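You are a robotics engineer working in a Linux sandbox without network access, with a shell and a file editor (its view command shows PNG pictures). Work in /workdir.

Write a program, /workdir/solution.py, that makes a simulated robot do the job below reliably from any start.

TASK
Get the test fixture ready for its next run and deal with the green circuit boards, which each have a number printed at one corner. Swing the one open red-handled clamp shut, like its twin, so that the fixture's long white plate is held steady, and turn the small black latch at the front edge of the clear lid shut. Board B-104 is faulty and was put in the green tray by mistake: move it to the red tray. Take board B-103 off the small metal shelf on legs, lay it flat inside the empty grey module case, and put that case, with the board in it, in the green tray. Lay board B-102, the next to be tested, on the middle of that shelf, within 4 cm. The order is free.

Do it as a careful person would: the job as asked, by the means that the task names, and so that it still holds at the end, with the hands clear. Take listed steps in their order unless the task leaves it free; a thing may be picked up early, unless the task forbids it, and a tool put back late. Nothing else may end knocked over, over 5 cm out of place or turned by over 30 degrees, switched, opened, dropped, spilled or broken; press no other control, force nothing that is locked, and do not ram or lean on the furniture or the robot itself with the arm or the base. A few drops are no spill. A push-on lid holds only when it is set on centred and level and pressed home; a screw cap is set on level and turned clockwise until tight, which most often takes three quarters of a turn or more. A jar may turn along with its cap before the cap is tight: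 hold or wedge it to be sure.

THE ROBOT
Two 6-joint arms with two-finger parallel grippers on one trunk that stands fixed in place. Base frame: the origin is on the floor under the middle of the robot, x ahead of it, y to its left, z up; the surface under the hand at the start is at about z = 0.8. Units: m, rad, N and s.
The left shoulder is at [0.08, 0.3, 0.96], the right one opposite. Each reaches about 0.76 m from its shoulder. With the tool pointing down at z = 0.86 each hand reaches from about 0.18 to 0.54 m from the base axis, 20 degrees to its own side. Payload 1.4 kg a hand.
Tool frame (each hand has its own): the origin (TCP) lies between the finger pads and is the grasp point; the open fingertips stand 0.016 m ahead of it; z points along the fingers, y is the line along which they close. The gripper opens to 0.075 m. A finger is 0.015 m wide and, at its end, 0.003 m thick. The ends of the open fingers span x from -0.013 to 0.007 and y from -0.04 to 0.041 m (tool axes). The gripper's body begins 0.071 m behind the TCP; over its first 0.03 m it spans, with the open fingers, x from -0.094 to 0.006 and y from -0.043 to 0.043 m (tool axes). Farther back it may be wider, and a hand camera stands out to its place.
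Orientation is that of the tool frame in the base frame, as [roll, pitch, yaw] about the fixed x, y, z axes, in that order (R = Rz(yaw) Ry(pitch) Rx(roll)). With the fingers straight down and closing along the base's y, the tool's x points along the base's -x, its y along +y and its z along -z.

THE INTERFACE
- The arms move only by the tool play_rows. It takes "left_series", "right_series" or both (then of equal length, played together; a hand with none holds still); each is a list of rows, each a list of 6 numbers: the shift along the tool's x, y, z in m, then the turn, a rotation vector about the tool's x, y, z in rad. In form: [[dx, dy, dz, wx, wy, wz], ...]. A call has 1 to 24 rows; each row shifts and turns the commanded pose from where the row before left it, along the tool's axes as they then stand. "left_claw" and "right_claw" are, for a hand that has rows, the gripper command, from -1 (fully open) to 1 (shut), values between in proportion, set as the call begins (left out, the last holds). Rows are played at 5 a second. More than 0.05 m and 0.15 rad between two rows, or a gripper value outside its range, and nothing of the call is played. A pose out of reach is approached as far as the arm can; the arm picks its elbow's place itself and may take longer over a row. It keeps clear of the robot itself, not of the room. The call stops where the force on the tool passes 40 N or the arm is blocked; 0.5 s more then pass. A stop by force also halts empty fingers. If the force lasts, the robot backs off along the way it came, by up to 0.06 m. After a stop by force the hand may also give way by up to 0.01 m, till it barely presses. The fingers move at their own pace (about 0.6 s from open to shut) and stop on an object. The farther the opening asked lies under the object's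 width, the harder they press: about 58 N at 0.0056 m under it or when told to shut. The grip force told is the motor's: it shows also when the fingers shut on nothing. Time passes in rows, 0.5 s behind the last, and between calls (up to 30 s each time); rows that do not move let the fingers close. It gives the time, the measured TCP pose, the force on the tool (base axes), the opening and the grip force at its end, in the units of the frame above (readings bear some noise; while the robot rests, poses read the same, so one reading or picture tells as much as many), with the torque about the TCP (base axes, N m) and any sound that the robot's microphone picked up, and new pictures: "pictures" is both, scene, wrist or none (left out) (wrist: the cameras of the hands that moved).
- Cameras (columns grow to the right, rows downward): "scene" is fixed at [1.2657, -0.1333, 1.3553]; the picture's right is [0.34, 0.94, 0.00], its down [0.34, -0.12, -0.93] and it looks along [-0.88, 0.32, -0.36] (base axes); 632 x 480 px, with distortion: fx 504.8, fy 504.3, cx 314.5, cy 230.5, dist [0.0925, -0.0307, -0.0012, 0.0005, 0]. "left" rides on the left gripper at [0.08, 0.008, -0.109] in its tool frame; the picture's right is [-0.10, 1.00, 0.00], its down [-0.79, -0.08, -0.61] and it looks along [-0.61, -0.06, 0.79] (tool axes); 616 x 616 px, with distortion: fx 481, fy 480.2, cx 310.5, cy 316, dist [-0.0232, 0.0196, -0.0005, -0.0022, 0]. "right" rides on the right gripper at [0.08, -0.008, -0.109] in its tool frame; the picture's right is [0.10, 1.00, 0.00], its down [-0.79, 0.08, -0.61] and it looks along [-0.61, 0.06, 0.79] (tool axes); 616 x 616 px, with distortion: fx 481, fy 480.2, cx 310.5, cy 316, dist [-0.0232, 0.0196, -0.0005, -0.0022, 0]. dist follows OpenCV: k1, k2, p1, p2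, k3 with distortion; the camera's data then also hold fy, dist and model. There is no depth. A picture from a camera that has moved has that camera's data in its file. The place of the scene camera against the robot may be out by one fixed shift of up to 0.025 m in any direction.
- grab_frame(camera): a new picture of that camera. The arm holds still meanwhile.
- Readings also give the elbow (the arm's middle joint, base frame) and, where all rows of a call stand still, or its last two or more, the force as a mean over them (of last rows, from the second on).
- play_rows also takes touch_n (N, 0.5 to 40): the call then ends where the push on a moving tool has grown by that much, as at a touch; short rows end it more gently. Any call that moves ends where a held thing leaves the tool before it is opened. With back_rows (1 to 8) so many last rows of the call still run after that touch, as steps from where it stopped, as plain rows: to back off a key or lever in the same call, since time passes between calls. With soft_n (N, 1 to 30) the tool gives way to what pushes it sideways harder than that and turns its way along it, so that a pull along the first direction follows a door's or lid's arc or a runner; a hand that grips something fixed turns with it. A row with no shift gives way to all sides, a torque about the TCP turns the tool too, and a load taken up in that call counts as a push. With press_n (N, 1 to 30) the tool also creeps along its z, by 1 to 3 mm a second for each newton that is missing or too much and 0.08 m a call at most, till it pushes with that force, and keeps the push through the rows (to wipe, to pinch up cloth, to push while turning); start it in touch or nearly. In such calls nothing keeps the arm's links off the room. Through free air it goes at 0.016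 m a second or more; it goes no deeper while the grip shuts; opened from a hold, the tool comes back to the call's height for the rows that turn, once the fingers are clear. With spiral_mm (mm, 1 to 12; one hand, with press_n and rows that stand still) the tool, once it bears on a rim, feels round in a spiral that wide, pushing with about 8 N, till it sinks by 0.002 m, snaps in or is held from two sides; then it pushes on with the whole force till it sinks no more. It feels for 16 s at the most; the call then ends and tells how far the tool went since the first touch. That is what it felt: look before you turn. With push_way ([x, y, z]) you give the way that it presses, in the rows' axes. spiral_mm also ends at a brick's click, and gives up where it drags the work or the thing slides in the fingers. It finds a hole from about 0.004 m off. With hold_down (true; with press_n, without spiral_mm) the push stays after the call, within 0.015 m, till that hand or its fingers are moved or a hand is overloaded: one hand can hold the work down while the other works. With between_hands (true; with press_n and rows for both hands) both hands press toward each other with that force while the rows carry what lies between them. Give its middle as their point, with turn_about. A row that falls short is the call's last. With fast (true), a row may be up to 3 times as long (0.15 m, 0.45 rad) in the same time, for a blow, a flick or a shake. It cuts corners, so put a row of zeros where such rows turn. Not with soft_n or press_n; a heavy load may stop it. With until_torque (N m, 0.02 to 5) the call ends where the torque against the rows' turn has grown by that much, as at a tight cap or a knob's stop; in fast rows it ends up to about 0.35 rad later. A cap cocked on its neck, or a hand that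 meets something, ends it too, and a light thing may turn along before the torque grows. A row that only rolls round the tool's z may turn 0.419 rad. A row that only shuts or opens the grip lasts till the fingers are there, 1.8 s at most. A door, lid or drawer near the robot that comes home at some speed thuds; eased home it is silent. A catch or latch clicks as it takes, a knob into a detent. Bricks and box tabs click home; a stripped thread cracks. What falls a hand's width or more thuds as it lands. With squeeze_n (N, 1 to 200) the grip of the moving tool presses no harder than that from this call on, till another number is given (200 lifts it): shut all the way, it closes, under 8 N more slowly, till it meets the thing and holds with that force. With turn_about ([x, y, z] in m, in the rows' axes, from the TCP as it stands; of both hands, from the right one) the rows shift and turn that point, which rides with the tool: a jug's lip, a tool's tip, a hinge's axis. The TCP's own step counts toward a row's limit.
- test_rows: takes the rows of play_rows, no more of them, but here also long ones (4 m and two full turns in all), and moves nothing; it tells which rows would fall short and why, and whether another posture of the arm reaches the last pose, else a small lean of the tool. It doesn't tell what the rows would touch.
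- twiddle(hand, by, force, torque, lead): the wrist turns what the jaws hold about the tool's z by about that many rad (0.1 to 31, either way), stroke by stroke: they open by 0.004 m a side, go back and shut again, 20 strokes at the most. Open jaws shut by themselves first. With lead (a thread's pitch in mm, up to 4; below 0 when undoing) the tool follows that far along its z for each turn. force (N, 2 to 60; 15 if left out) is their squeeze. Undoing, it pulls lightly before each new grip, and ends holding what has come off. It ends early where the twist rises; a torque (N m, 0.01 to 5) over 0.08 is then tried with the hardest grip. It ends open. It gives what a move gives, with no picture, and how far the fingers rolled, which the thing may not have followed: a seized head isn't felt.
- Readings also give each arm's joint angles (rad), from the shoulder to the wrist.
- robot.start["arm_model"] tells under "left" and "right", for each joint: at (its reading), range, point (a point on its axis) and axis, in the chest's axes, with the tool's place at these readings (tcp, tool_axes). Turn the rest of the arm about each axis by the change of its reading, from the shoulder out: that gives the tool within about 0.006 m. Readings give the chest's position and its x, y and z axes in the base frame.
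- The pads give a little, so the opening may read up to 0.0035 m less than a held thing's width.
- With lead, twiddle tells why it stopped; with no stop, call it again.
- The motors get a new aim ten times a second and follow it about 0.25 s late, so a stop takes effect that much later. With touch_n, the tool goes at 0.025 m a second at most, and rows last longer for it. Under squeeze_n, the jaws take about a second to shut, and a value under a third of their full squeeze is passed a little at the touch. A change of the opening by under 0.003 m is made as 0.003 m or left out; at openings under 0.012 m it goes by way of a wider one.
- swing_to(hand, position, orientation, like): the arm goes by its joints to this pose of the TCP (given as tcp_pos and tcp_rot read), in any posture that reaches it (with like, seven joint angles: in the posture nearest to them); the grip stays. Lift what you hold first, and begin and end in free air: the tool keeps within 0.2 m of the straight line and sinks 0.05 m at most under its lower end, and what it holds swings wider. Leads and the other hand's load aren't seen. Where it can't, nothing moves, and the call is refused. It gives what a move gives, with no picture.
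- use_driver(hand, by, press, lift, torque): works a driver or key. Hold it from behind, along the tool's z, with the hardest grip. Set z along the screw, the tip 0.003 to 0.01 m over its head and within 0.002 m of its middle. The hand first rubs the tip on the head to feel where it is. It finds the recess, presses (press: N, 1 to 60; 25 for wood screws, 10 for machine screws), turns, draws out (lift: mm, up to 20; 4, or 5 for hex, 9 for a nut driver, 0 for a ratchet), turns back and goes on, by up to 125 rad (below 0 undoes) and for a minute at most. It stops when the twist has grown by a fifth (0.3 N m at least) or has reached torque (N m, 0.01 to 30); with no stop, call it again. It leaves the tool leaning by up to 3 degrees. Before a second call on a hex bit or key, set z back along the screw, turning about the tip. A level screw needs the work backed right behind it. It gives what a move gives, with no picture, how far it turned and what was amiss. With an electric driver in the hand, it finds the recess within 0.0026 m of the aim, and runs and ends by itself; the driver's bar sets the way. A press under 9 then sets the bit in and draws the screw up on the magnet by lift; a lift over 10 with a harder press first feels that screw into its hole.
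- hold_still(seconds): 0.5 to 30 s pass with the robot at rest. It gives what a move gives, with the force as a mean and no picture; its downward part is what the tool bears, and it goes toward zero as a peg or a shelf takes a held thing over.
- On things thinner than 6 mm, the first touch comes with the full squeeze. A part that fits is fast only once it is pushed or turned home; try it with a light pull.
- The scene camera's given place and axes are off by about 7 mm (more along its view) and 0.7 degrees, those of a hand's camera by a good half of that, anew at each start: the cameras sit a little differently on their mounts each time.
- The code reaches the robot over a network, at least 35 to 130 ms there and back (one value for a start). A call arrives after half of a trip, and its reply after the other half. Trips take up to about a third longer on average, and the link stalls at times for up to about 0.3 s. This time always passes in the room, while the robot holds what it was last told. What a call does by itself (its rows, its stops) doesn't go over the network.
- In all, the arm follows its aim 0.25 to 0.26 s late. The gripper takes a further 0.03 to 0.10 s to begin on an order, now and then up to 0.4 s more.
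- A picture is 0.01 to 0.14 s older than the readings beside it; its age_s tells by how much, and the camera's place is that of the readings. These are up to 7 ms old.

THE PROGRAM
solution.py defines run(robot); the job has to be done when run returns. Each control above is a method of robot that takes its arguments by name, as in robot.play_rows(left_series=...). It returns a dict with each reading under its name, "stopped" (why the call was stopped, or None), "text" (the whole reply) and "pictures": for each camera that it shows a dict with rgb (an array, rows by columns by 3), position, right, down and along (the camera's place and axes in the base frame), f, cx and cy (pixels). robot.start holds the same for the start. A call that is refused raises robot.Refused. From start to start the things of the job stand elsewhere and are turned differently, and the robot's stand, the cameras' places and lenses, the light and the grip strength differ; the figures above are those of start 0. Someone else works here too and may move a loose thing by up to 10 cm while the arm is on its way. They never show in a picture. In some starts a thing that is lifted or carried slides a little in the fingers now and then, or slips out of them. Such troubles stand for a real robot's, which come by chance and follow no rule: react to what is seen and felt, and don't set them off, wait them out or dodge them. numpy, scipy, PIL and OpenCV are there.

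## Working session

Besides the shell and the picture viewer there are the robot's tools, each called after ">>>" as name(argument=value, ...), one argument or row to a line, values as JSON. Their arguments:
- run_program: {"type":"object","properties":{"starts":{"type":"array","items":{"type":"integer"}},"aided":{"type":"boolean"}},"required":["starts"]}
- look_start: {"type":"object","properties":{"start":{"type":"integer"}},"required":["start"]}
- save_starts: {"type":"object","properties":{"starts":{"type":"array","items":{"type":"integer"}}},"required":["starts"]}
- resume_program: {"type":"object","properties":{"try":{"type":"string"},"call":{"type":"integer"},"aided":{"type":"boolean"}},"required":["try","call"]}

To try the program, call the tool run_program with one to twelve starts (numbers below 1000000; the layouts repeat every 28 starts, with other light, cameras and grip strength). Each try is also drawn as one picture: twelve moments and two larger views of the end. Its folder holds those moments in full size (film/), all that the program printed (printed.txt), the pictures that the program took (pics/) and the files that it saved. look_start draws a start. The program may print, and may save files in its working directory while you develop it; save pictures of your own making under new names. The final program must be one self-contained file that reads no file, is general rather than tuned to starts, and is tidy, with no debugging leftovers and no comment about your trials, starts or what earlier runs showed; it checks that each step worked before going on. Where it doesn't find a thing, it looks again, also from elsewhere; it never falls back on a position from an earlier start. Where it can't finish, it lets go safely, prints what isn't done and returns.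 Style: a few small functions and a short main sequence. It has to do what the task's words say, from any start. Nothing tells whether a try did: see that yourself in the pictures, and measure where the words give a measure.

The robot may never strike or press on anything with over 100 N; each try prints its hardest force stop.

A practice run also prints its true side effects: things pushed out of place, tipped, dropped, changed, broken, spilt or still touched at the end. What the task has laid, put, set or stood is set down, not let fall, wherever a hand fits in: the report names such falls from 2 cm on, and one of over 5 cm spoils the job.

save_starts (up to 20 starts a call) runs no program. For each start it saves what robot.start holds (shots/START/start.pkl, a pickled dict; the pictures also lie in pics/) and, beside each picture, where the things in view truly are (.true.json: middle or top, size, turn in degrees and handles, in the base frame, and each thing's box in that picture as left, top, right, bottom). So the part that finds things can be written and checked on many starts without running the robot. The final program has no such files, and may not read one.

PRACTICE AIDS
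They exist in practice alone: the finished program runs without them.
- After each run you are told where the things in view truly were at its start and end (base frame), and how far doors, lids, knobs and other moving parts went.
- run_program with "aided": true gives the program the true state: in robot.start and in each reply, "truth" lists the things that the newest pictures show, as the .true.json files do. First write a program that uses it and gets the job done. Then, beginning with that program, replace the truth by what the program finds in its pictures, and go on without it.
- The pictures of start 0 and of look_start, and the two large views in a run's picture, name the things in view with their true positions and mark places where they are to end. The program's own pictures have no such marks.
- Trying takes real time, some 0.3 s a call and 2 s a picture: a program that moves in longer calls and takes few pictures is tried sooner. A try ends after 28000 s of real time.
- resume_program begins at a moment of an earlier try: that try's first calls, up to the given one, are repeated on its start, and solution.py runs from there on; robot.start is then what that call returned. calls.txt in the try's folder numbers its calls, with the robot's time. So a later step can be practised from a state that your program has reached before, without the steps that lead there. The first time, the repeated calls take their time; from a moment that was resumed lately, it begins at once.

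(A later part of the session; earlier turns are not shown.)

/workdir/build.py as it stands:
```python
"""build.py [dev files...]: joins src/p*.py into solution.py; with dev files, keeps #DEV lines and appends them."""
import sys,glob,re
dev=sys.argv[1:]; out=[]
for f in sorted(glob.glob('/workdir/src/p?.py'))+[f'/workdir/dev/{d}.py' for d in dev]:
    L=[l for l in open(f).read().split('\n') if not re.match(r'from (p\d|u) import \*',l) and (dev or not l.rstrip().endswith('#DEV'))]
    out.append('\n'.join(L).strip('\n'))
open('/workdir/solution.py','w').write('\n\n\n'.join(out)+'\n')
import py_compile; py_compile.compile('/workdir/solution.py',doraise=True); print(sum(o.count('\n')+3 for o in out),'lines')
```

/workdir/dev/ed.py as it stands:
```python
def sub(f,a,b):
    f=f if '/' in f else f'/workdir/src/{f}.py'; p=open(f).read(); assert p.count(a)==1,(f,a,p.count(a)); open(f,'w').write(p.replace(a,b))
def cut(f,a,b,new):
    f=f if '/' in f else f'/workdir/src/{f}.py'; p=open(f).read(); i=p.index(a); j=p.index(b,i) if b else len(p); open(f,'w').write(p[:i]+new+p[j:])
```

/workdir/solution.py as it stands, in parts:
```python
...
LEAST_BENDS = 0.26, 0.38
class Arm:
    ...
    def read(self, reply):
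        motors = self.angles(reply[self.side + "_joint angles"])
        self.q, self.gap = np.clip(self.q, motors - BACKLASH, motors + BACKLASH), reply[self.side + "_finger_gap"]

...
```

```bash
cd /workdir && cat src/p2.py && cat src/p8.py
```

```text
from p1 import *

ERRORS = np.array([.01, .02, .02, .04, .04, .04, .01, .005, .005, .005, .02, .002, .002, .002, .003, .007, .007, .007])
BACKLASH = np.array([.002, 0, 0, 0, .0014, 0])
FRICTION, FRICTION_PER_M = np.array([.0035, .002, .006, .003, .005, .005]), np.array([0, .02, 0, 0, 0, 0])
LEAST_BENDS = 0.26, 0.38


class Arm:
    """One arm: its kinematics, corrected by the errors found so far, and its moves.

    Joints: azimuth, three pitches, wrist yaw, roll. Errors: joint offsets, base shift and turn, hand shift, camera turn.
    While a nearly straight elbow moves, the hand strays from its readings; so it is kept a little bent, and slowed down.
    """

    def __init__(self, robot, side):
        self.robot, self.side, self.errors, self.lag = robot, side, np.zeros(len(ERRORS)), np.zeros(6)
        self.held, self.clicks, self.least_bend = None, 0, LEAST_BENDS[0]
        model, chest, real = robot.start["arm_model"][side], robot.start["chest position"], [0, 1, 3, 4, 5, 6]
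        p, axis = np.array(model["point"])[real] + chest, np.array(model["axis"])[real]
        s = np.sign(axis[0, 2])
        self.sign, self.zero = np.array([s, 1, 1, 1, s, s]), np.array([0, 0, 0, 0, np.pi / 2, 0])
        self.limits = np.sort((np.array(model["range"])[real] - self.zero[:, None]) * self.sign[:, None])
        wrist, q = p[5] + axis[5] * ((p[4] - p[5]) @ axis[5]), self.angles(model["at"])
        self.base = np.r_[p[0, :2], p[1, 2]]
        self.length = [norm(b - a) for a, b in zip([self.base, *p[1:4]], [*p[1:4], wrist])]
        self.bend = q[1] + q[2] - np.arccos((p[3, 2] - p[2, 2]) / self.length[2])
        self.hand = shift(*np.array(model["tool_axes"]) @ (np.add(model["tcp"], chest) - wrist))
        self.q = self.angles(robot.start[side + "_joint angles"])
        self.read(robot.start)
        data = robot.start["pictures"][side]
        axes = Rotation.from_matrix(np.c_[data["right"], data["down"], data["along"]])
        self.mount = inv(self.tool()) @ pose(data["position"], axes.as_rotvec())

    def angles(self, reading):
        return (np.array(reading)[[0, 1, 3, 4, 5, 6]] - self.zero) * self.sign

    def read(self, reply):
        motors = self.angles(reply[self.side + "_joint angles"])
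        self.q, self.gap = np.clip(self.q, motors - BACKLASH, motors + BACKLASH), reply[self.side + "_finger_gap"]

    def frames(self, q, errors=None):
        """Frames of elbow, wrist pitch, wrist centre and tool at these joint readings."""
        errors, (l0, l1, l2, l3) = self.errors if errors is None else errors, self.length
        q = np.moveaxis(q + errors[..., :6], -1, 0)
        shoulder = pose(self.base + errors[..., 6:9], errors[..., 9:12]) @ turn(2, q[0]) @ shift(x=l0) @ turn(1, q[1])
        elbow = shoulder @ shift(z=l1) @ turn(1, q[2] - self.bend)
        pitch = elbow @ shift(z=l2) @ turn(1, q[3] + self.bend)
        wrist = pitch @ shift(z=l3) @ turn(0, q[4])
        return elbow, pitch, wrist, wrist @ turn(2, q[5]) @ self.hand @ pose(errors[..., 12:15])

    def tool(self):
        return self.frames(self.q)[-1]

    def lens(self, errors=None):
        """The camera in the tool's frame."""
        return pose(rot=(self.errors if errors is None else errors)[..., 15:]) @ self.mount

    def camera(self, q, errors=None):
        return self.frames(q, errors)[-1] @ self.lens(errors)

    def solve(self, T):
        """Joint readings for tool pose(s), and the reach in m that is left (below zero: can't be reached)."""
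        l0, l1, l2, l3 = self.length
        T = inv(pose(self.base + self.errors[6:9], self.errors[9:12])) @ T @ inv(self.hand @ pose(self.errors[12:15]))
        w = T[..., :3, 3]
        azimuth = np.arctan2(w[..., 1], w[..., 0])
        R = turn(2, -azimuth) @ T
        pitch = np.arctan2(R[..., 0, 2], R[..., 2, 2]) % (2 * np.pi)
        r, z = np.hypot(w[..., 0], w[..., 1]) - l0 - l3 * np.sin(pitch), w[..., 2] - l3 * np.cos(pitch)
        d, longest = np.hypot(r, z), abs(l1 + l2 * np.exp(1j * self.least_bend))
        elbow = np.arccos(np.clip((d * d - l1 * l1 - l2 * l2) / (2 * l1 * l2), -1, np.cos(self.least_bend)))
        upper = np.arctan2(r, z) - np.arctan2(l2 * np.sin(elbow), l1 + l2 * np.cos(elbow))
        q = np.stack([azimuth, upper, elbow + self.bend, pitch - upper - elbow - self.bend,
                      -np.arcsin(np.clip(R[..., 1, 2], -1, 1)), np.arctan2(R[..., 1, 0], R[..., 1, 1])], -1) - self.errors[:6]
        play = np.minimum(q - self.limits[:, 0], self.limits[:, 1] - q).min(-1)
        return q, np.minimum(longest + 0.004 - d, 0.1 * play)

    def between(self, A, B, step=0.03):
        """Poses from A to B, on an arc about the shoulder and turning evenly."""
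        ends = np.array([A, B])[:, :3, 3] - self.base
        ends = np.c_[np.arctan2(ends[:, 1], ends[:, 0]), np.hypot(ends[:, 0], ends[:, 1]), ends[:, 2]]
        start = turn(2, -ends[0, 0]) @ A
        rot, way = six(inv(start) @ turn(2, -ends[1, 0]) @ B)[3:], ends[1] - ends[0]
        rows = int(max(norm(way * (ends[:, 1].max(), 1, 1)), 0.25 * (norm(rot) + abs(way[0]))) / step) + 1
        t = np.arange(1, rows + 1)[:, None] / rows
        azimuth, r, z = (ends[0] + t * way).T
        return at(self.base + np.c_[r * np.cos(azimuth), r * np.sin(azimuth), z], turn(2, azimuth) @ start @ pose(rot=t * rot))

    def play(self, rows, **options):
        try:
            reply = self.robot.play_rows(**{self.side + "_series": np.asarray(rows).tolist()}, **options)
        except self.robot.Refused as refusal:
            raise Trouble(refusal)
        self.read(reply)
        self.clicks += "click" in reply["text"]
        return reply

    def paced(self, poses):
        """The joint readings along the poses, with more rows the straighter the elbow is."""
        q = np.vstack([self.q, self.solve(poses)[0]])
        rows = 1 + 7 * abs(np.diff(1 / np.maximum(q[:, 2] - self.bend, self.least_bend)))
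        return np.concatenate([np.linspace(a, b, int(n) + 1)[1:] for a, b, n in zip(q, q[1:], rows)])

    def follow(self, poses, **options):
        """Move through the poses, each joint aimed ahead by as much as its friction holds it back."""
        def ahead(lag, dq):
            return np.where(abs(dq) > 0.004 / len(path), np.sign(dq) * np.maximum(band, lag * np.sign(dq)), lag)

        joints, friction = self.paced(poses), FRICTION + FRICTION_PER_M * norm(poses[-1, :2, 3] - self.base[:2])
        for part in np.array_split(joints, (len(joints) + 21) // 22):
            path = np.vstack([self.q, part])
            band, most = BACKLASH + friction * (1 if len(part) > 1 else 0.65), friction + 0.007
            aims = path + list(accumulate(np.diff(path, axis=0), ahead, initial=self.lag.clip(-most, most)))
            aims[0] = self.q + self.lag
            rows = six(inv(self.frames(aims[:-1], 0 * ERRORS)[-1]) @ self.frames(aims[1:], 0 * ERRORS)[-1])
            parts = np.maximum(norm(rows[:, :3], axis=1) / 0.049, norm(rows[:, 3:], axis=1) / 0.149)
            reply = self.play(np.vstack([rows / np.maximum(parts, 1)[:, None], np.zeros((2, 6))]), **options)
            stopped = reply["stopped"] or "out of reach" in reply["text"] and "the arm fell short"
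            trace(self, path, aims, stopped)  #DEV
            self.lag = (aims[-1] - self.q).clip(-most, most) * (not stopped)
            if stopped:
                raise Trouble(stopped)

    def go(self, T, step=0.03, **options):
        self.follow(self.between(self.tool(), T, step), **options)

    def settle(self, T, tolerance, tries=4):
        """Go slowly to T and correct for what friction leaves; returns how far off the tool stays."""
        for _ in range(tries):
            self.go(T, 0.006)
            note("settle", (self.tool() - T)[:3, 3] * 1000, six(inv(T) @ self.tool())[3:] / DEG)  #DEV
            if alike(self.tool(), T, tolerance, 0.015):
                break
        return norm((self.tool() - T)[:3, 3])

    def open_to(self, gap):
        """Open or shut the fingers; a gap of zero grips."""
        if abs(gap - self.gap) > 0.002:
            self.play(np.zeros((5, 6)), **{self.side + "_claw": float(np.clip(1 - gap / 0.0375, -1, 1))})

    def picture(self):
        return Picture(self.robot.grab_frame(camera=self.side)["pictures"][self.side], self)

    def find_fingertips(self, pics):
        """Shift the camera's mount so that the open fingertips lie where the pictures show them."""
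        brightest, seen = np.max([pic.rgb.mean(2) for pic in pics], 0), []
        tips = apply(inv(self.mount), [(0.006, side * (self.gap / 2 + 0.0015), 0.016) for side in (-1, 1)])
        for u, v in pics[0].project(tips).astype(int):
            window = brightest[v - 45:v + 70, u - 45:u + 45]
            dark = window < (np.percentile(window[-20:], 10) + np.median(window[:20])) / 2
            labels = cv2.connectedComponents(dark.astype(np.uint8))[1]
            rows, columns = np.nonzero(labels == np.bincount(labels[-1], dark[-1]).argmax())
            top = rows < rows.min() + 6
            seen.append((u - 45 + columns[top].mean(), v - 48.2 + rows[top].mean()))
        fit = least_squares(lambda t: (pics[0].project(tips - t) - seen).ravel(), np.zeros(3))
        if np.abs(fit.fun).max() < 3 and norm(fit.x) < 0.025:
            self.mount = self.mount @ shift(*fit.x)
        for pic in pics:
            pic.mask_hand()
from p7 import *


def get_bearings(world):
    for shifted in (0, 9, -9, 4):
        try:
            world.survey(shifted)
            note({n: t.pose[:3, 3] * 1000 for n, t in world.things.items()})  #DEV
            return True
        except Trouble as trouble:
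            print(trouble)
    return False


def sort_boards(world):
    """See to B-104, B-103 and the case; what is seen to be in its place stays untouched."""
    world.seen = {}
    rejected, filled = bring(world, "B-104", "red tray", TRAY_FLOOR @ YAWS, 0.03), fill_case(world)
    return {"B-104 in the red tray": rejected, "B-103 in the case": filled, "the case in the green tray": rejected and filled and stow_case(world)}


def run(robot):
    world = World(robot)
    if not get_bearings(world):
        return print("Not done: the whole job.")
    ready_case(world)
    sort_boards(world)
    done = {f"the {name} shut": shut(world, name) for name in LEVERS}
    done.update(sort_boards(world))
    done["B-102 on the shelf"] = done["B-103 in the case"] and bring(world, "B-102", "shelf", YAWS, 0.02)
    with suppress(Trouble):
        world.travel(world.busy[0], home(world.busy[0]))
    print("All done." if all(done.values()) else "Not done: " + ", ".join(step for step in done if not done[step]) + ".")
```

```bash
cd /workdir && PYTHONPATH=dev python3 - <<'E'
from ed import sub
sub('p7', """    for arm in world.arms:
        arm.least_bend, world.drift = LEAST_BENDS[0], np.zeros(3)
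    return done""", """    world.drift = np.zeros(3)
    for arm in world.arms:
        arm.least_bend = LEAST_BENDS[0]
    return done""")
E
python3 build.py && grep -nE 'dbg|note\(|trace\(|report\(|DEV|LAST|truth|pickle' solution.py; wc solution.py; python3 -m pyflakes solution.py 2>/dev/null | head; python3 -c "import ast;ast.parse(open('solution.py').read())"; cat /tmp/lv.sh
```

```text
1323 lines
 1321  9117 69558 solution.py
lv(){ grep -E "lever|stroke|lean|push option|settle|>>>" /workdir/runs/$1/notes.txt | sed 's/  */ /g; s/\[ /[/g' | awk -v stop="${2:-lever latch}" '/push option/{f=1} $0~stop{exit} f' | awk '/stroke|lean|settle/{split($0,a,/[][]/); printf "%s%s[%s]%s ", (p?"":"[" a[2] "]"), substr($2,1,2), a[4], ($2!="settle"&&$NF==1?"CLICK":""); p=1; next} {if(p)print ""; p=0; print substr($0,1,125)}' | grep -v "option.* 3[0-9]\.[0-9]* \[" | sed -E 's/(-?[0-9]+)\.[0-9]?([] ])/\1\2/g'; }
```

>>> run_program(
  starts=[328,311,309,316,326,327],
)

```text
start 328: the program ran to its end; ended at 593 s after 303 calls; force stops 0; side effects: none; picture: runs/048_start328/film.png
truly, at the start (base frame, m): console-side clamp lever middle [0.78, 0.091, 0.932], turned to 58.0 degrees (shut 0.0, open 58.0); lid latch middle [0.677, -0.366, 0.936], turned to 90.0 degrees (shut 0.0, open 90.0); circuit board middle [0.4, -0.33, 0.813], turned 90.0 degrees; circuit board middle [0.566, -0.064, 0.97], turned 128.0 degrees; grey module case middle [0.425, -0.153, 0.807], turned -62.0 degrees; green tray top [0.4, -0.33, 0.803], turned 90.0 degrees; circuit board middle [0.277, -0.139, 0.809], turned -101.0 degrees; pick-off shelf top [0.59, -0.074, 0.961], turned 90.0 degrees; pass tray middle [0.4, -0.33, 0.811], turned 90.0 degrees; emergency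 stop button middle [0.51, 0.335, 0.886], slid to 0.0 (shut 0.0, open 0.008); flash button middle [0.502, 0.248, 0.835], slid to -0.0 (shut 0.0, open 0.004); programming plug middle [0.5, 0.195, 0.847], turned 90.0 degrees; reset button middle [0.505, 0.425, 0.867], slid to -0.0 (shut 0.0, open 0.004); start button middle [0.505, 0.465, 0.867], slid to -0.0 (shut 0.0, open 0.004); reject tray middle [0.34, 0.106, 0.811], turned -112.0 degrees; module cover middle [0.32, 0.5, 0.818], turned 90.0 degrees
truly, at the end (base frame, m): console-side clamp lever middle [0.78, 0.043, 0.955], turned to -0.0 degrees (shut 0.0, open 58.0); lid latch middle [0.677, -0.365, 0.936], turned to -0.0 degrees (shut 0.0, open 90.0); circuit board middle [0.34, 0.108, 0.813], turned -173.0 degrees; circuit board middle [0.401, -0.338, 0.815], turned 0.0 degrees; grey module case middle [0.407, -0.338, 0.811], turned -90.0 degrees; green tray top [0.4, -0.33, 0.803], turned 90.0 degrees; circuit board middle [0.589, -0.085, 0.97], turned -150.0 degrees; pick-off shelf top [0.59, -0.074, 0.961], turned 90.0 degrees; module cover middle [0.32, 0.5, 0.818], turned 90.0 degrees; electronics module middle [0.312, 0.5, 0.81], turned 90.0 degrees; pass tray middle [0.4, -0.33, 0.811], turned 90.0 degrees; module cover middle [0.32, 0.65, 0.818], turned 90.0 degrees; reset button middle [0.505, 0.425, 0.867], slid to -0.0 (shut 0.0, open 0.004); start button middle [0.505, 0.465, 0.867], slid to -0.0 (shut 0.0, open 0.004); electronics module middle [0.312, 0.65, 0.81], turned 90.0 degrees; emergency stop button middle [0.51, 0.335, 0.886], slid to 0.0 (shut 0.0, open 0.008)
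truly, parts that move: console-side clamp lever turns from 0 (shut) to 58 (open) degrees: 58 at the start, -0 to 58 on the way, -0 at the end; lid latch turns from 0 (shut) to 90 (open) degrees: 90 at the start, -0 to 90 on the way, -0 at the end; emergency stop button slides from 0 (shut) to 8 (open) mm: 0 at the start, 0 to 0 on the way, 0 at the end; flash button slides from 0 (shut) to 4 (open) mm: -0 at the start, -0 to -0 on the way, -0 at the end; reset button slides from 0 (shut) to 4 (open) mm: -0 at the start, -0 to -0 on the way, -0 at the end; start button slides from 0 (shut) to 4 (open) mm: -0 at the start, -0 to -0 on the way, -0 at the end; console-side clamp arm turns from 0 (shut) to 90 (open) degrees: 88 at the start, 0 to 88 on the way, 0 at the end; sprung pressure fingers slides from 0 (shut) to 3 (open) mm: 1.4 at the start, 1.4 to 1.4 on the way, 1.4 at the end
B-103: it is no longer where it was
All done.

start 311: the program ran to its end; ended at 560 s after 303 calls; force stops 0; side effects: none; picture: runs/048_start311/film.png
truly, at the start (base frame, m): console-side clamp lever middle [0.78, -0.009, 0.932], turned to 58.0 degrees (shut 0.0, open 58.0); lid latch middle [0.677, -0.466, 0.936], turned to 90.0 degrees (shut 0.0, open 90.0); circuit board middle [0.4, -0.43, 0.813], turned 90.0 degrees; circuit board middle [0.621, -0.197, 0.97], turned 179.0 degrees; grey module case middle [0.425, -0.211, 0.807], turned -28.0 degrees; green tray top [0.4, -0.43, 0.803], turned 90.0 degrees; circuit board middle [0.265, -0.228, 0.809], turned -57.0 degrees; pick-off shelf top [0.59, -0.174, 0.961], turned 90.0 degrees; reset button middle [0.505, 0.325, 0.867], slid to -0.0 (shut 0.0, open 0.004); start button middle [0.505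, 0.365, 0.867], slid to -0.0 (shut 0.0, open 0.004); emergency stop button middle [0.51, 0.235, 0.886], slid to 0.0 (shut 0.0, open 0.008); module cover middle [0.32, 0.4, 0.818], turned 90.0 degrees; pass tray middle [0.4, -0.43, 0.811], turned 90.0 degrees; electronics module middle [0.312, 0.4, 0.81], turned 90.0 degrees; flash button middle [0.502, 0.148, 0.835], slid to -0.0 (shut 0.0, open 0.004); programming plug middle [0.5, 0.095, 0.847], turned 90.0 degrees
truly, at the end (base frame, m): console-side clamp lever middle [0.78, -0.057, 0.955], turned to -0.0 degrees (shut 0.0, open 58.0); lid latch middle [0.677, -0.465, 0.936], turned to -0.0 degrees (shut 0.0, open 90.0); circuit board middle [0.4, -0.431, 0.815], turned 30.0 degrees; grey module case middle [0.405, -0.427, 0.811], turned -60.0 degrees; green tray top [0.4, -0.43, 0.803], turned 90.0 degrees; circuit board middle [0.59, -0.186, 0.97], turned -75.0 degrees; pick-off shelf top [0.59, -0.174, 0.961], turned 90.0 degrees; module cover middle [0.32, 0.4, 0.818], turned 90.0 degrees; electronics module middle [0.312, 0.4, 0.81], turned 90.0 degrees; module cover middle [0.32, 0.55, 0.818], turned 90.0 degrees; electronics module middle [0.312, 0.55, 0.81], turned 90.0 degrees; pass tray middle [0.4, -0.43, 0.811], turned 90.0 degrees; start button middle [0.505, 0.365, 0.867], slid to -0.0 (shut 0.0, open 0.004); reset button middle [0.505, 0.325, 0.867], slid to -0.0 (shut 0.0, open 0.004); press ram middle [0.555, 0.525, 0.944], slid to -0.0 (shut 0.0, open 0.06); emergency stop button middle [0.51, 0.235, 0.886], slid to 0.0 (shut 0.0, open 0.008)
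truly, parts that move: console-side clamp lever turns from 0 (shut) to 58 (open) degrees: 58 at the start, -0 to 58 on the way, -0 at the end; lid latch turns from 0 (shut) to 90 (open) degrees: 90 at the start, -0 to 90 on the way, -0 at the end; reset button slides from 0 (shut) to 4 (open) mm: -0 at the start, -0 to -0 on the way, -0 at the end; start button slides from 0 (shut) to 4 (open) mm: -0 at the start, -0 to -0 on the way, -0 at the end; emergency stop button slides from 0 (shut) to 8 (open) mm: 0 at the start, 0 to 0 on the way, 0 at the end; flash button slides from 0 (shut) to 4 (open) mm: -0 at the start, -0 to -0 on the way, -0 at the end; tester mode dial turns from 0 (shut) to 60 (open) degrees: 0 at the start, 0 to 0 on the way, 0 at the end; press lever turns from 0 (shut) to 100 (open) degrees: -0 at the start, -0 to -0 on the way, -0 at the end
B-103: it is no longer where it was
All done.

start 309: the program ran to its end; ended at 1043 s after 518 calls; force stops 0; side effects: none; picture: runs/048_start309/film.png
truly, at the start (base frame, m): console-side clamp lever middle [0.83, 0.241, 0.932], turned to 58.0 degrees (shut 0.0, open 58.0); lid latch middle [0.727, -0.216, 0.936], turned to 90.0 degrees (shut 0.0, open 90.0); circuit board middle [0.45, -0.18, 0.813], turned 90.0 degrees; red tray top [0.381, 0.285, 0.803], turned -116.0 degrees; circuit board middle [0.627, 0.056, 0.97], turned 5.0 degrees; grey module case middle [0.457, 0.021, 0.807], turned 99.0 degrees; green tray top [0.45, -0.18, 0.803], turned 90.0 degrees; circuit board middle [0.318, 0.0, 0.809], turned 12.0 degrees; pick-off shelf top [0.64, 0.076, 0.961], turned 90.0 degrees; reject tray middle [0.381, 0.285, 0.811], turned -116.0 degrees; pass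 tray middle [0.45, -0.18, 0.811], turned 90.0 degrees; programming plug middle [0.55, 0.345, 0.847], turned 90.0 degrees; flash button middle [0.552, 0.398, 0.835], slid to -0.0 (shut 0.0, open 0.004); electronics module middle [0.612, 0.235, 0.81], turned 93.0 degrees; module cover middle [0.62, 0.235, 0.818], turned 93.0 degrees; emergency stop button middle [0.56, 0.485, 0.886], slid to 0.0 (shut 0.0, open 0.008)
truly, at the end (base frame, m): console-side clamp lever middle [0.83, 0.193, 0.955], turned to -0.0 degrees (shut 0.0, open 58.0); lid latch middle [0.727, -0.215, 0.936], turned to -0.0 degrees (shut 0.0, open 90.0); circuit board middle [0.381, 0.284, 0.813], turned 169.0 degrees; circuit board middle [0.446, -0.185, 0.815], turned 165.0 degrees; grey module case middle [0.44, -0.182, 0.811], turned 75.0 degrees; green tray top [0.45, -0.18, 0.803], turned 90.0 degrees; circuit board middle [0.639, 0.065, 0.97], turned 75.0 degrees; pick-off shelf top [0.64, 0.076, 0.961], turned 90.0 degrees; reject tray middle [0.381, 0.285, 0.811], turned -116.0 degrees; module cover middle [0.37, 0.65, 0.818], turned 90.0 degrees; electronics module middle [0.362, 0.65, 0.81], turned 90.0 degrees; emergency stop button middle [0.56, 0.485, 0.886], slid to 0.0 (shut 0.0, open 0.008); programming plug middle [0.55, 0.345, 0.847], turned 90.0 degrees; flash button middle [0.552, 0.398, 0.835], slid to -0.0 (shut 0.0, open 0.004); pass tray middle [0.45, -0.18, 0.811], turned 90.0 degrees; reset button middle [0.555, 0.575, 0.867], slid to -0.0 (shut 0.0, open 0.004)
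truly, parts that move: console-side clamp lever turns from 0 (shut) to 58 (open) degrees: 58 at the start, -0 to 58 on the way, -0 at the end; lid latch turns from 0 (shut) to 90 (open) degrees: 90 at the start, -0 to 90 on the way, -0 at the end; flash button slides from 0 (shut) to 4 (open) mm: -0 at the start, -0 to -0 on the way, -0 at the end; emergency stop button slides from 0 (shut) to 8 (open) mm: 0 at the start, 0 to 0 on the way, 0 at the end; reset button slides from 0 (shut) to 4 (open) mm: -0 at the start, -0 to -0 on the way, -0 at the end; sprung pressure fingers slides from 0 (shut) to 3 (open) mm: 1.4 at the start, 1.4 to 1.4 on the way, 1.4 at the end; acrylic fixture lid turns from 0 (shut) to 72 (open) degrees: -0 at the start, -0 to -0 on the way, -0 at the end; console-side clamp arm turns from 0 (shut) to 90 (open) degrees: 88 at the start, 0 to 88 on the way, 0 at the end
B-104: stopped in row 12 (left hand): the held thing left the tool; the commanded pose is now the measured one
B-104: it is no longer where it was
B-104: it is no longer where it was
B-104: it is no longer where it was
B-104: the fingers don't get down beside it
B-104: it is no longer where it was
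B-104: it is no longer where it was
B-104: it is no longer where it was
B-104: the fingers don't get down beside it
B-104: it is no longer where it was
B-104: it is no longer where it was
clamp: stopped in row 5 (left hand): the arm was blocked (hand on something outside); the commanded pose is now the measured one
All done.

start 316: the program ran to its end; ended at 570 s after 313 calls; force stops 0; side effects: none; picture: runs/048_start316/film.png
truly, at the start (base frame, m): console-side clamp lever middle [0.83, 0.241, 0.932], turned to 58.0 degrees (shut 0.0, open 58.0); lid latch middle [0.727, -0.216, 0.936], turned to 90.0 degrees (shut 0.0, open 90.0); circuit board middle [0.45, -0.18, 0.813], turned 90.0 degrees; red tray top [0.394, 0.271, 0.803], turned 50.0 degrees; circuit board middle [0.662, 0.076, 0.97], turned 108.0 degrees; grey module case middle [0.493, -0.007, 0.807], turned 125.0 degrees; green tray top [0.45, -0.18, 0.803], turned 90.0 degrees; circuit board middle [0.323, -0.003, 0.809], turned -44.0 degrees; pick-off shelf top [0.64, 0.076, 0.961], turned 90.0 degrees; reject tray middle [0.394, 0.271, 0.811], turned 50.0 degrees; pass tray middle [0.45, -0.18, 0.811], turned 90.0 degrees; programming plug middle [0.55, 0.345, 0.847], turned 90.0 degrees; flash button middle [0.552, 0.398, 0.835], slid to -0.0 (shut 0.0, open 0.004); electronics module middle [0.612, 0.235, 0.81], turned 93.0 degrees; module cover middle [0.62, 0.235, 0.818], turned 93.0 degrees; emergency stop button middle [0.56, 0.485, 0.886], slid to 0.0 (shut 0.0, open 0.008)
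truly, at the end (base frame, m): console-side clamp lever middle [0.83, 0.193, 0.955], turned to -0.0 degrees (shut 0.0, open 58.0); lid latch middle [0.727, -0.215, 0.936], turned to -0.0 degrees (shut 0.0, open 90.0); circuit board middle [0.401, 0.271, 0.813], turned 110.0 degrees; red tray top [0.394, 0.271, 0.803], turned 50.0 degrees; circuit board middle [0.459, -0.178, 0.815], turned -16.0 degrees; grey module case middle [0.45, -0.175, 0.811], turned 75.0 degrees; green tray top [0.451, -0.175, 0.803], turned 89.0 degrees; circuit board middle [0.641, 0.065, 0.97], turned -15.0 degrees; pick-off shelf top [0.64, 0.076, 0.961], turned 90.0 degrees; reject tray middle [0.394, 0.271, 0.811], turned 50.0 degrees; module cover middle [0.37, 0.65, 0.818], turned 90.0 degrees; electronics module middle [0.362, 0.65, 0.81], turned 90.0 degrees; emergency stop button middle [0.56, 0.485, 0.886], slid to 0.0 (shut 0.0, open 0.008); programming plug middle [0.55, 0.345, 0.847], turned 90.0 degrees; flash button middle [0.552, 0.398, 0.835], slid to -0.0 (shut 0.0, open 0.004); pass tray middle [0.451, -0.175, 0.811], turned 89.0 degrees
truly, parts that move: console-side clamp lever turns from 0 (shut) to 58 (open) degrees: 58 at the start, -0 to 58 on the way, -0 at the end; lid latch turns from 0 (shut) to 90 (open) degrees: 90 at the start, -0 to 90 on the way, -0 at the end; flash button slides from 0 (shut) to 4 (open) mm: -0 at the start, -0 to -0 on the way, -0 at the end; emergency stop button slides from 0 (shut) to 8 (open) mm: 0 at the start, 0 to 0 on the way, 0 at the end; sprung pressure fingers slides from 0 (shut) to 3 (open) mm: 1.4 at the start, 1.4 to 1.4 on the way, 1.4 at the end; acrylic fixture lid turns from 0 (shut) to 72 (open) degrees: -0 at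 the start, -0 to -0 on the way, -0 at the end; console-side clamp arm turns from 0 (shut) to 90 (open) degrees: 88 at the start, 0 to 88 on the way, 0 at the end; air regulator knob turns from 0 (shut) to 270 (open) degrees: 225 at the start, 225 to 225 on the way, 225 at the end
B-103: it is no longer where it was
All done.

start 326: the program ran to its end; ended at 571 s after 317 calls; force stops 0; side effects: none; picture: runs/048_start326/film.png
truly, at the start (base frame, m): console-side clamp lever middle [0.83, 0.241, 0.932], turned to 58.0 degrees (shut 0.0, open 58.0); lid latch middle [0.727, -0.216, 0.936], turned to 90.0 degrees (shut 0.0, open 90.0); circuit board middle [0.45, -0.18, 0.813], turned 90.0 degrees; red tray top [0.37, 0.294, 0.803], turned 139.0 degrees; circuit board middle [0.634, 0.064, 0.97], turned 51.0 degrees; grey module case middle [0.471, 0.033, 0.807], turned -140.0 degrees; green tray top [0.45, -0.18, 0.803], turned 90.0 degrees; circuit board middle [0.316, 0.025, 0.809], turned 70.0 degrees; pick-off shelf top [0.64, 0.076, 0.961], turned 90.0 degrees; reject tray middle [0.37, 0.294, 0.811], turned 139.0 degrees; pass tray middle [0.45, -0.18, 0.811], turned 90.0 degrees; programming plug middle [0.55, 0.345, 0.847], turned 90.0 degrees; flash button middle [0.552, 0.398, 0.835], slid to -0.0 (shut 0.0, open 0.004); electronics module middle [0.612, 0.235, 0.81], turned 93.0 degrees; module cover middle [0.62, 0.235, 0.818], turned 93.0 degrees; emergency stop button middle [0.56, 0.485, 0.886], slid to 0.0 (shut 0.0, open 0.008)
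truly, at the end (base frame, m): console-side clamp lever middle [0.83, 0.193, 0.955], turned to -0.0 degrees (shut 0.0, open 58.0); lid latch middle [0.727, -0.215, 0.936], turned to -0.0 degrees (shut 0.0, open 90.0); circuit board middle [0.369, 0.299, 0.813], turned 124.0 degrees; circuit board middle [0.443, -0.177, 0.815], turned 150.0 degrees; grey module case middle [0.452, -0.181, 0.811], turned -120.0 degrees; green tray top [0.45, -0.18, 0.803], turned 90.0 degrees; circuit board middle [0.639, 0.065, 0.97], turned 75.0 degrees; pick-off shelf top [0.64, 0.076, 0.961], turned 90.0 degrees; reject tray middle [0.37, 0.294, 0.811], turned 139.0 degrees; module cover middle [0.37, 0.65, 0.818], turned 90.0 degrees; electronics module middle [0.362, 0.65, 0.81], turned 90.0 degrees; emergency stop button middle [0.56, 0.485, 0.886], slid to 0.0 (shut 0.0, open 0.008); programming plug middle [0.55, 0.345, 0.847], turned 90.0 degrees; flash button middle [0.552, 0.398, 0.835], slid to -0.0 (shut 0.0, open 0.004); pass tray middle [0.45, -0.18, 0.811], turned 90.0 degrees; reset button middle [0.555, 0.575, 0.867], slid to -0.0 (shut 0.0, open 0.004)
truly, parts that move: console-side clamp lever turns from 0 (shut) to 58 (open) degrees: 58 at the start, -0 to 58 on the way, -0 at the end; lid latch turns from 0 (shut) to 90 (open) degrees: 90 at the start, -0 to 90 on the way, -0 at the end; flash button slides from 0 (shut) to 4 (open) mm: -0 at the start, -0 to -0 on the way, -0 at the end; emergency stop button slides from 0 (shut) to 8 (open) mm: 0 at the start, 0 to 0 on the way, 0 at the end; reset button slides from 0 (shut) to 4 (open) mm: -0 at the start, -0 to -0 on the way, -0 at the end; sprung pressure fingers slides from 0 (shut) to 3 (open) mm: 1.4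 at the start, 1.4 to 1.4 on the way, 1.4 at the end; acrylic fixture lid turns from 0 (shut) to 72 (open) degrees: -0 at the start, -0 to -0 on the way, -0 at the end; console-side clamp arm turns from 0 (shut) to 90 (open) degrees: 88 at the start, 0 to 88 on the way, 0 at the end
All done.

start 327: the program ran to its end; ended at 546 s after 288 calls; force stops 0; side effects: none; picture: runs/048_start327/film.png
truly, at the start (base frame, m): console-side clamp lever middle [0.83, 0.241, 0.932], turned to 58.0 degrees (shut 0.0, open 58.0); lid latch middle [0.727, -0.216, 0.936], turned to 90.0 degrees (shut 0.0, open 90.0); circuit board middle [0.45, -0.18, 0.813], turned 90.0 degrees; red tray top [0.398, 0.229, 0.803], turned 153.0 degrees; circuit board middle [0.656, 0.091, 0.97], turned 167.0 degrees; grey module case middle [0.479, 0.028, 0.807], turned -128.0 degrees; green tray top [0.45, -0.18, 0.803], turned 90.0 degrees; circuit board middle [0.3, 0.057, 0.809], turned 93.0 degrees; pick-off shelf top [0.64, 0.076, 0.961], turned 90.0 degrees; reject tray middle [0.398, 0.229, 0.811], turned 153.0 degrees; pass tray middle [0.45, -0.18, 0.811], turned 90.0 degrees; programming plug middle [0.55, 0.345, 0.847], turned 90.0 degrees; flash button middle [0.552, 0.398, 0.835], slid to -0.0 (shut 0.0, open 0.004); electronics module middle [0.612, 0.235, 0.81], turned 93.0 degrees; module cover middle [0.62, 0.235, 0.818], turned 93.0 degrees; emergency stop button middle [0.56, 0.485, 0.886], slid to 0.0 (shut 0.0, open 0.008)
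truly, at the end (base frame, m): console-side clamp lever middle [0.83, 0.193, 0.955], turned to -0.0 degrees (shut 0.0, open 58.0); lid latch middle [0.727, -0.215, 0.936], turned to -0.0 degrees (shut 0.0, open 90.0); circuit board middle [0.445, -0.174, 0.815], turned 150.0 degrees; grey module case middle [0.453, -0.181, 0.811], turned -120.0 degrees; green tray top [0.45, -0.18, 0.803], turned 90.0 degrees; circuit board middle [0.637, 0.064, 0.97], turned 75.0 degrees; pick-off shelf top [0.64, 0.076, 0.961], turned 90.0 degrees; reject tray middle [0.398, 0.229, 0.811], turned 152.0 degrees; module cover middle [0.37, 0.65, 0.818], turned 90.0 degrees; electronics module middle [0.362, 0.65, 0.81], turned 90.0 degrees; emergency stop button middle [0.56, 0.485, 0.886], slid to 0.0 (shut 0.0, open 0.008); programming plug middle [0.55, 0.345, 0.847], turned 90.0 degrees; flash button middle [0.552, 0.398, 0.835], slid to -0.0 (shut 0.0, open 0.004); pass tray middle [0.45, -0.18, 0.811], turned 90.0 degrees; reset button middle [0.555, 0.575, 0.867], slid to -0.0 (shut 0.0, open 0.004); start button middle [0.555, 0.615, 0.867], slid to -0.0 (shut 0.0, open 0.004)
truly, parts that move: console-side clamp lever turns from 0 (shut) to 58 (open) degrees: 58 at the start, -0 to 58 on the way, -0 at the end; lid latch turns from 0 (shut) to 90 (open) degrees: 90 at the start, -0 to 90 on the way, -0 at the end; flash button slides from 0 (shut) to 4 (open) mm: -0 at the start, -0 to -0 on the way, -0 at the end; emergency stop button slides from 0 (shut) to 8 (open) mm: 0 at the start, 0 to 0 on the way, 0 at the end; reset button slides from 0 (shut) to 4 (open) mm: -0 at the start, -0 to -0 on the way, -0 at the end; console-side clamp arm turns from 0 (shut) to 90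 (open) degrees: 88 at the start, 0 to 88 on the way, 0 at the end; sprung pressure fingers slides from 0 (shut) to 3 (open) mm: 1.4 at the start, 1.4 to 1.4 on the way, 1.4 at the end; acrylic fixture lid turns from 0 (shut) to 72 (open) degrees: -0 at the start, -0 to -0 on the way, -0 at the end
All done.
```

View /workdir/runs/048_start309/film.png

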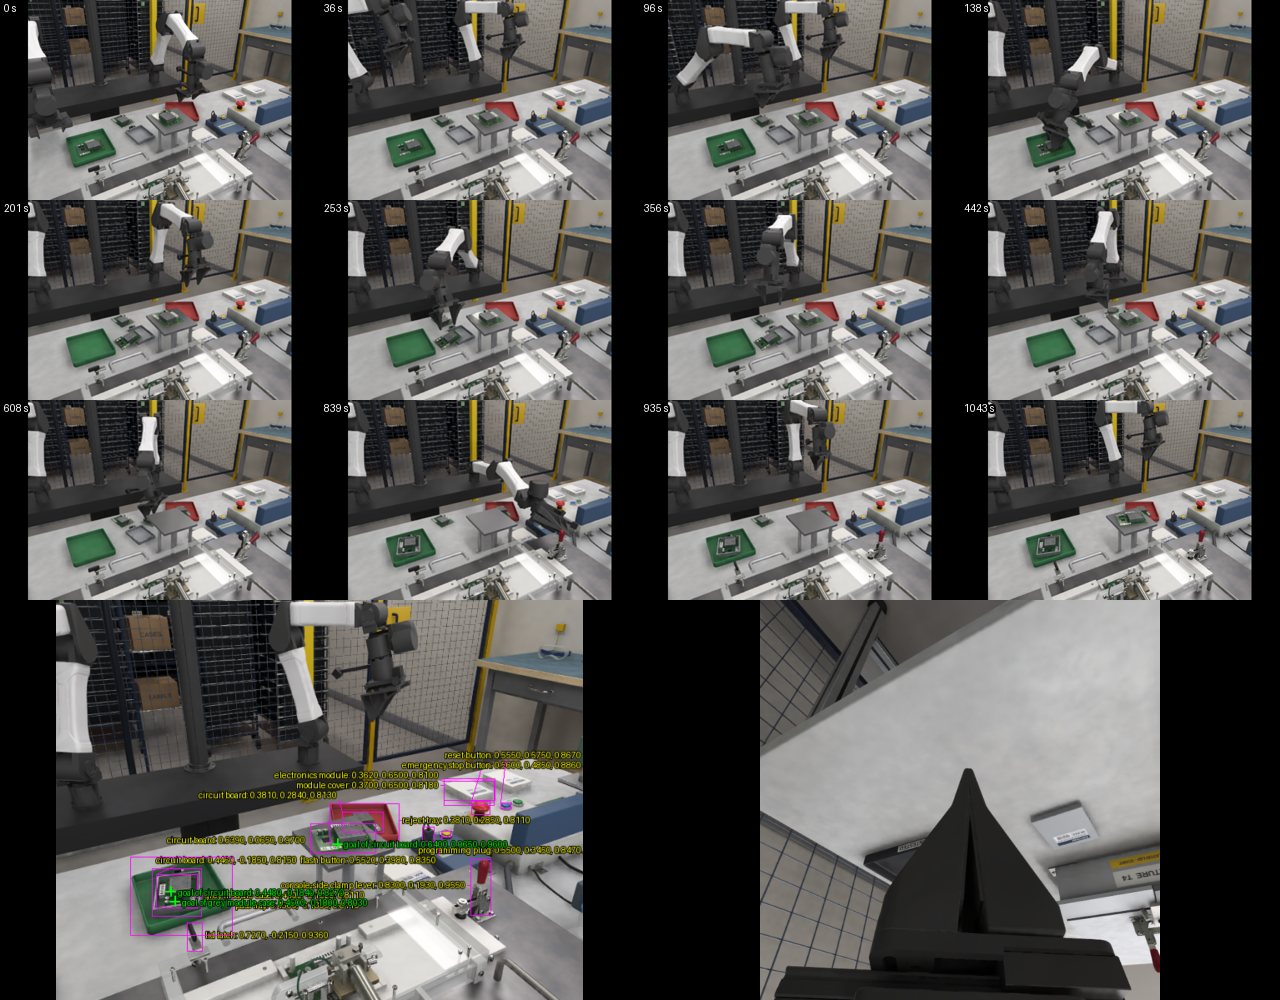

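```bash
cd /workdir && ls runs/048_start309 && ls runs/048_start309/pics | wc -l && sed -n 1,12p runs/048_start309/calls.txt | cut -c1-220 && cat src/p6.py
```

```text
calls.txt
film
film.png
pics
printed.txt
solution.py
292
1 3.0 s play_rows
2 5.6 s play_rows
3 5.6 s grab_frame
4 7.8 s play_rows
5 7.9 s grab_frame
6 10.1 s play_rows
7 10.1 s grab_frame
8 11.7 s play_rows
9 11.8 s grab_frame
10 13.8 s play_rows
11 13.8 s grab_frame
12 15.8 s play_rows
from p5 import *

Grip = namedtuple("Grip", "pose width cost edge_on")
BOARD_GRIPS = [(10, -3, 4, 90, 45.8, 0), (5, 3.2, 4, 0, 58.2, 1)]
CASE_GRIPS = [(64, 0, 3, 0, 26, 0), (-50.6, 0, 6, 90, 3.2, 0.5)]
YAWS = turn(2, np.arange(0, 360, 15) * DEG)
SEATS = shift(z=0.0018) @ YAWS[::12]


@cache
def grips(shape):
    """Ways to hold the shape, from rows of: fingertips' x, y, z (mm), azimuth (degrees), width (mm), cost.

    Leaning far gives reach, but then the camera sees the load edge-on and can't tell its pose.
    """
    def clear(grip):
        fingers = apply(grip.pose, np.array(finger_points(opening(grip)))[:, :3] / 1000)
        return Obstacles([(np.eye(4), shape.boxes)]).distance(fingers).min() > 0.0017

    return list(filter(clear, [
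        Grip(shift(x / 1000, y / 1000, z / 1000 + 0.006 * abs(np.sin(tilt)) + 0.013 * max(tilt - 0.9, 0)) @ aim(azimuth * DEG + flip, tilt) @ shift(z=-0.016),
             width / 1000, cost + (tilt / 0.6) ** 2, tilt > 45 * DEG)
        for x, y, z, azimuth, width, cost in (BOARD_GRIPS if shape is BOARD else CASE_GRIPS)
        for flip in (0, np.pi) for tilt in np.arange(-20, 71, 10) * DEG]))


def walled(support):
    return support not in (None, "shelf")


def opening(grip):
    return grip.width + 0.014


def hover(T):
    return shift(z=0.03) @ T @ shift(z=-0.02)


def effort(arm, poses, gap, obstacles, slack=0.):
    """How awkward each tool pose is, coming from above; infinite where the hand can't get there."""
    reach = np.minimum(arm.solve(poses)[1], arm.solve(hover(poses))[1]) + slack
    cost, fine = np.full(reach.shape, np.inf), reach > 0.003
    fine[fine] = obstacles.room(arm, poses[fine], gap) + slack > 0.001
    room = obstacles.room(arm, hover(poses[fine]), gap) + slack
    cost[fine] = np.where(room > 0.004, 0.02 / reach[fine] + 0.01 / np.clip(room, 0.004, 0.03), np.inf)
    return cost


def efforts(world, shape, places, without=None):
    """The effort for each arm, grip and place of the shape."""
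    return np.array([[effort(arm, places @ grip.pose, opening(grip), obstacles) + grip.cost / 2 for grip in grips(shape)]
                     for arm, obstacles in ((arm, world.obstacles(arm, without)) for arm in world.arms)])


def spots(world, name, shape):
    """Free places to put a thing down for a while: on the table near both arms or, for a board, on the empty shelf."""
    others = [thing for other, thing in world.things.items() if other not in (name, "shelf")]
    taken = Obstacles([(thing.pose, np.c_[thing.shape.boxes.min((0, 2)), thing.shape.boxes.max((0, 2))]) for thing in others]
                      + [(world.station(), np.divide(STATION, 1000))])
    depths = world.station()[0, 3] + TABLE_EDGE + np.arange(0.05, 0.3, 0.025)
    places = np.array([shift(x, y, TABLE) @ yaw for x in depths for y in np.arange(-0.36, 0.37, 0.03) for yaw in YAWS[::2]])
    places = list(places[taken.distance(apply(places, shape.ends[:, 0])).min(1) > 0.015])
    if shape is BOARD and all(thing.height < SHELF_TOP - 0.02 for thing in others):
        places += [levelled(world.station()) @ shift(-0.034, y) @ yaw for y in (-0.03, 0.03) for yaw in YAWS]
    return np.array(places)


def plan(world, name, support, goals, failed):
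    """The arm and grip for the next move of a thing, unlike those that failed, and the spots to go by if it can't go straight to a goal."""
    thing = world.things[name]
    start, end = efforts(world, thing.shape, thing.pose[None])[..., 0], efforts(world, thing.shape, goals, name).min(-1)
    end[:, [grip.edge_on and walled(support) for grip in grips(thing.shape)]] += 6
    for arm, bad in failed:
        start[world.arms.index(arm)] += [0.7 * alike(grip.pose, bad.pose, 0.01, 0.2) + 0.5 * (grip is bad) for grip in grips(thing.shape)]
    rest = end
    if (start + end).min() > 6:
        places = spots(world, name, thing.shape)
        middle = efforts(world, thing.shape, places, name)
        detour = 0.5 + 1.5 * sum(norm(places[:, :3, 3] - T[:3, 3], axis=1) for T in (thing.pose, goals[0]))
        for _ in range(2):
            via = middle + detour + (middle + rest[..., None]).min((0, 1))
            rest = np.minimum(end, via.min(-1))
    best = np.unravel_index((start + rest).argmin(), start.shape)
    plan.dbg = [start[best], rest[best], end[best]]  #DEV
    if np.isinf(start[best] + rest[best]):
        raise Trouble("no grip leads to its goal")
    return world.arms[best[0]], grips(thing.shape)[best[1]], places[via[best] < rest[best] + 0.3] if rest[best] < end[best] else None


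class Load:
    """A thing in the hand, and its pose in the tool's frame."""

    def __init__(self, name, shape, where, grip):
        self.name, self.shape, self.grip = name, shape, grip
        self.pose = self.pinched(where)

    def pinched(self, T):
        """The pose next to T in which the thing sits centred and square between the pads."""
        return pose(*(six(T @ self.grip.pose) * (1, 0, 1, 0, 1, 0)).reshape(2, 3)) @ inv(self.grip.pose)


def grips_well(arm, grip):
    return max(grip.width - 0.0045, 0.0008) < arm.gap < grip.width + 0.002


def lift(arm):
    start = arm.tool()
    arm.follow(np.concatenate([arm.between(start, shift(z=0.02) @ start, 0.007), arm.between(shift(z=0.02) @ start, hover(start), 0.01)]))


def pick(world, arm, name, grip):
    """Take a thing up, from where a last look shows it."""
    arm.open_to(opening(grip))
    world.travel(arm, hover(world.things[name].pose @ grip.pose))
    if not (world.look(arm, name) and alike(hover(world.seen[name] @ grip.pose), arm.tool(), 0.02, 0.2)):
        raise Trouble("it is no longer where it was")
    where = world.seen[name]
    arm.settle(shift(z=0.02) @ where @ grip.pose, 0.002)
    if arm.settle(where @ grip.pose, 0.0015, 2) > 0.005:
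        raise Trouble("the fingers don't get down beside it")
    arm.open_to(0)
    note("gripped", arm.gap * 1000, grip.width * 1000)  #DEV
    if not grips_well(arm, grip):
        arm.open_to(opening(grip))
        raise Trouble("the grip missed")
    arm.held = Load(name, world.things.pop(name).shape, inv(arm.tool()) @ where, grip)
    lift(arm)
    world.look(arm)


def easiest(world, arm, goals):
    """The index of the goal for the held thing that the hand gets to best."""
    poses = goals @ inv(arm.held.pose)
    cost = effort(arm, poses, opening(arm.held.grip), world.obstacles(arm), 0.004)
    if np.isinf(cost.min()):
        raise Trouble("the goal is out of reach with this grip")
    return (cost + 0.1 * norm(arm.solve(poses)[0] - arm.q, axis=1)).argmin()


def sight_past_load(world, arm, support, near):
    """Look at the support from beside the pose near, where the load hides the least of it."""
    def worth(T):
        seen = edges_in_view(world.pic, thing.shape, inv(T @ arm.lens()) @ thing.pose, blockers(world.pic, []))
        return min(seen[lengthwise].mean(), seen[~lengthwise].mean()) - norm((T - near)[:3, 3] * (1, 1, 3))

    thing, steps = world.things[support], (-0.06, -0.03, 0, 0.03, 0.06)
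    lengthwise, poses = np.ptp(thing.shape.ends[..., 0], axis=1) > 0, pose(list(product(steps, steps, (0, 0.03, 0.06)))) @ near
    poses = poses[(world.obstacles(arm).room(arm, poses, arm.gap, arm.held) > MARGIN) & (arm.solve(poses)[1] > 0.003)]
    for view in sorted([near, *poses], key=worth)[::-4][:3]:
        note("vantage", (view - near)[:3, 3] * 1000, worth(view))  #DEV
        world.travel(arm, view)
        if world.look(arm, support):
            return
    raise Trouble(f"the {support} is no longer where it was")


def release(world, arm, z=None):
    held, arm.held = arm.held, None
    world.things[held.name] = Thing(held.shape, levelled(arm.tool() @ held.pose, z), 0.003)
    arm.open_to(opening(held.grip))
    lift(arm)
    world.look(arm, held.name)


def lower(world, arm, target):
    """Lower the load by short steps, which the joints follow best; returns how high above its target it comes to rest."""
    for height in (0.025, 0.02, 0.016, 0.012, 0.006, -0.001):
        if height > 0.015:
            world.look(arm)
        arm.go(shift(z=height) @ target(), 0.006)
        note("lower", height, (arm.tool() - target())[:3, 3] * 1000, six(inv(target()) @ arm.tool())[3:] / DEG)  #DEV
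        above = (arm.tool() - target())[2, 3]
        if above > height + 0.004 and height < 0.015:
            break
    return above


def place(world, arm, support, places):
    """Set the held thing down at one of the places, which are given in its support's frame (None: the base frame)."""
    def goals():
        return levelled(world.things[support].pose) @ places if support else places

    def target():
        return goals()[goal] @ inv(arm.held.pose)

    for attempt in range(5):
        goal = easiest(world, arm, goals())
        if walled(support):
            sight_past_load(world, arm, support, hover(target()))
            goal = easiest(world, arm, goals())
        world.travel(arm, hover(target()))
        if lower(world, arm, target) < (0.006 if support == "case" else 0.013 + 0.003 * attempt * arm.held.grip.edge_on):
            return release(world, arm)
        lift(arm)
    raise Trouble("it doesn't go down into its place")


def recover(world):
    """After a trouble: note where a lost load fell, lift the hands clear, and set down what is still held."""
    world.seen = {}
    for arm in world.busy:
        if arm.held and not grips_well(arm, arm.held.grip):
            over_shelf = SHELF.half[0] > abs((inv(world.station()) @ arm.tool() @ arm.held.pose)[:2, 3]).max()
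            release(world, arm, SHELF_TOP if over_shelf else TABLE)
        if world.obstacles(arm).room(arm, arm.tool()[None], arm.gap, arm.held)[0] < MARGIN:
            lift(arm)
        if arm.held:
            world.look(arm)
            place(world, arm, None, spots(world, arm.held.name, arm.held.shape))


def bring(world, name, support, places, tolerance):
    """Bring a thing to one of the places in its support's frame (None: the base frame), unless it is seen there."""
    troubled, failed = False, []
    for _ in range(14):
        try:
            if troubled:
                recover(world)
            for wanted in (support, name) if walled(support) else (name,):
                if wanted not in world.seen:
                    world.find(wanted)
            goals = world.things[support].pose @ places if support else places
            off = six(inv(goals) @ world.things[name].pose)
            if ((norm(off[:, :2], axis=1) < tolerance) & (abs(off[:, 2]) < 0.004) & (abs(off[:, 5]) < 0.2)).any():
                return True
            arm, grip, between = plan(world, name, support, goals, failed[1:])
            failed.append((arm, grip))
            note("PLAN", name, arm.side, grip.width, np.arccos(-grip.pose[2, 2]) / DEG, between is not None, np.hstack(plan.dbg))  #DEV
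            pick(world, arm, name, grip)
            place(world, arm, *((support, places) if between is None else (None, between)))
            troubled, failed = False, []
        except Trouble as trouble:
            print(f"{name}: {trouble}")
            troubled = True
    put_down_here(world)
    return False


def put_down_here(world):
    """The last resort for what a hand still holds: lower it until it touches, and let go."""
    for arm in (arm for arm in world.arms if arm.held):
        with suppress(Trouble):
            arm.go(shift(z=TABLE - (arm.tool() @ arm.held.pose)[2, 3]) @ arm.tool(), 0.005, touch_n=12)
        with suppress(Trouble):
            release(world, arm)


def ready_case(world):
    """Move the empty case to where a board goes in well, if it doesn't lie so."""
    with suppress(Trouble):
        world.find("case")
    now = efforts(world, BOARD, world.things["case"].pose @ SEATS).min()
    note("case ease", now)  #DEV
    if now > 1.35:
        places = spots(world, "case", CASE)
        ease = np.min([efforts(world, BOARD, places @ seat, "case")[:, [grip.width < 0.05 for grip in grips(BOARD)]] for seat in SEATS], (0, 1, 2))
        ease += 1.5 * norm(places[:, :3, 3] - world.things["case"].pose[:3, 3], axis=1)
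        bring(world, "case", None, places[ease < ease.min() + 0.15], 0.02)


def fill_case(world):
    return bring(world, "B-103", "case", SEATS, 0.005)


def stow_case(world):
    """Put the case in the green tray, with the board as a part of it on the way."""
    seat = inv(world.things["case"].pose) @ world.things.pop("B-103").pose
    world.things["case"].shape = FULL_CASE
    stowed = bring(world, "case", "green tray", TRAY_FLOOR @ YAWS[[0, 1, 2, 10, 11, 12, 13, 14, 22, 23]] @ shift(-0.006), 0.025)
    world.things["case"].shape, world.things["B-103"] = CASE, Thing(BOARD, world.things["case"].pose @ seat, 0.003)
    return stowed
```

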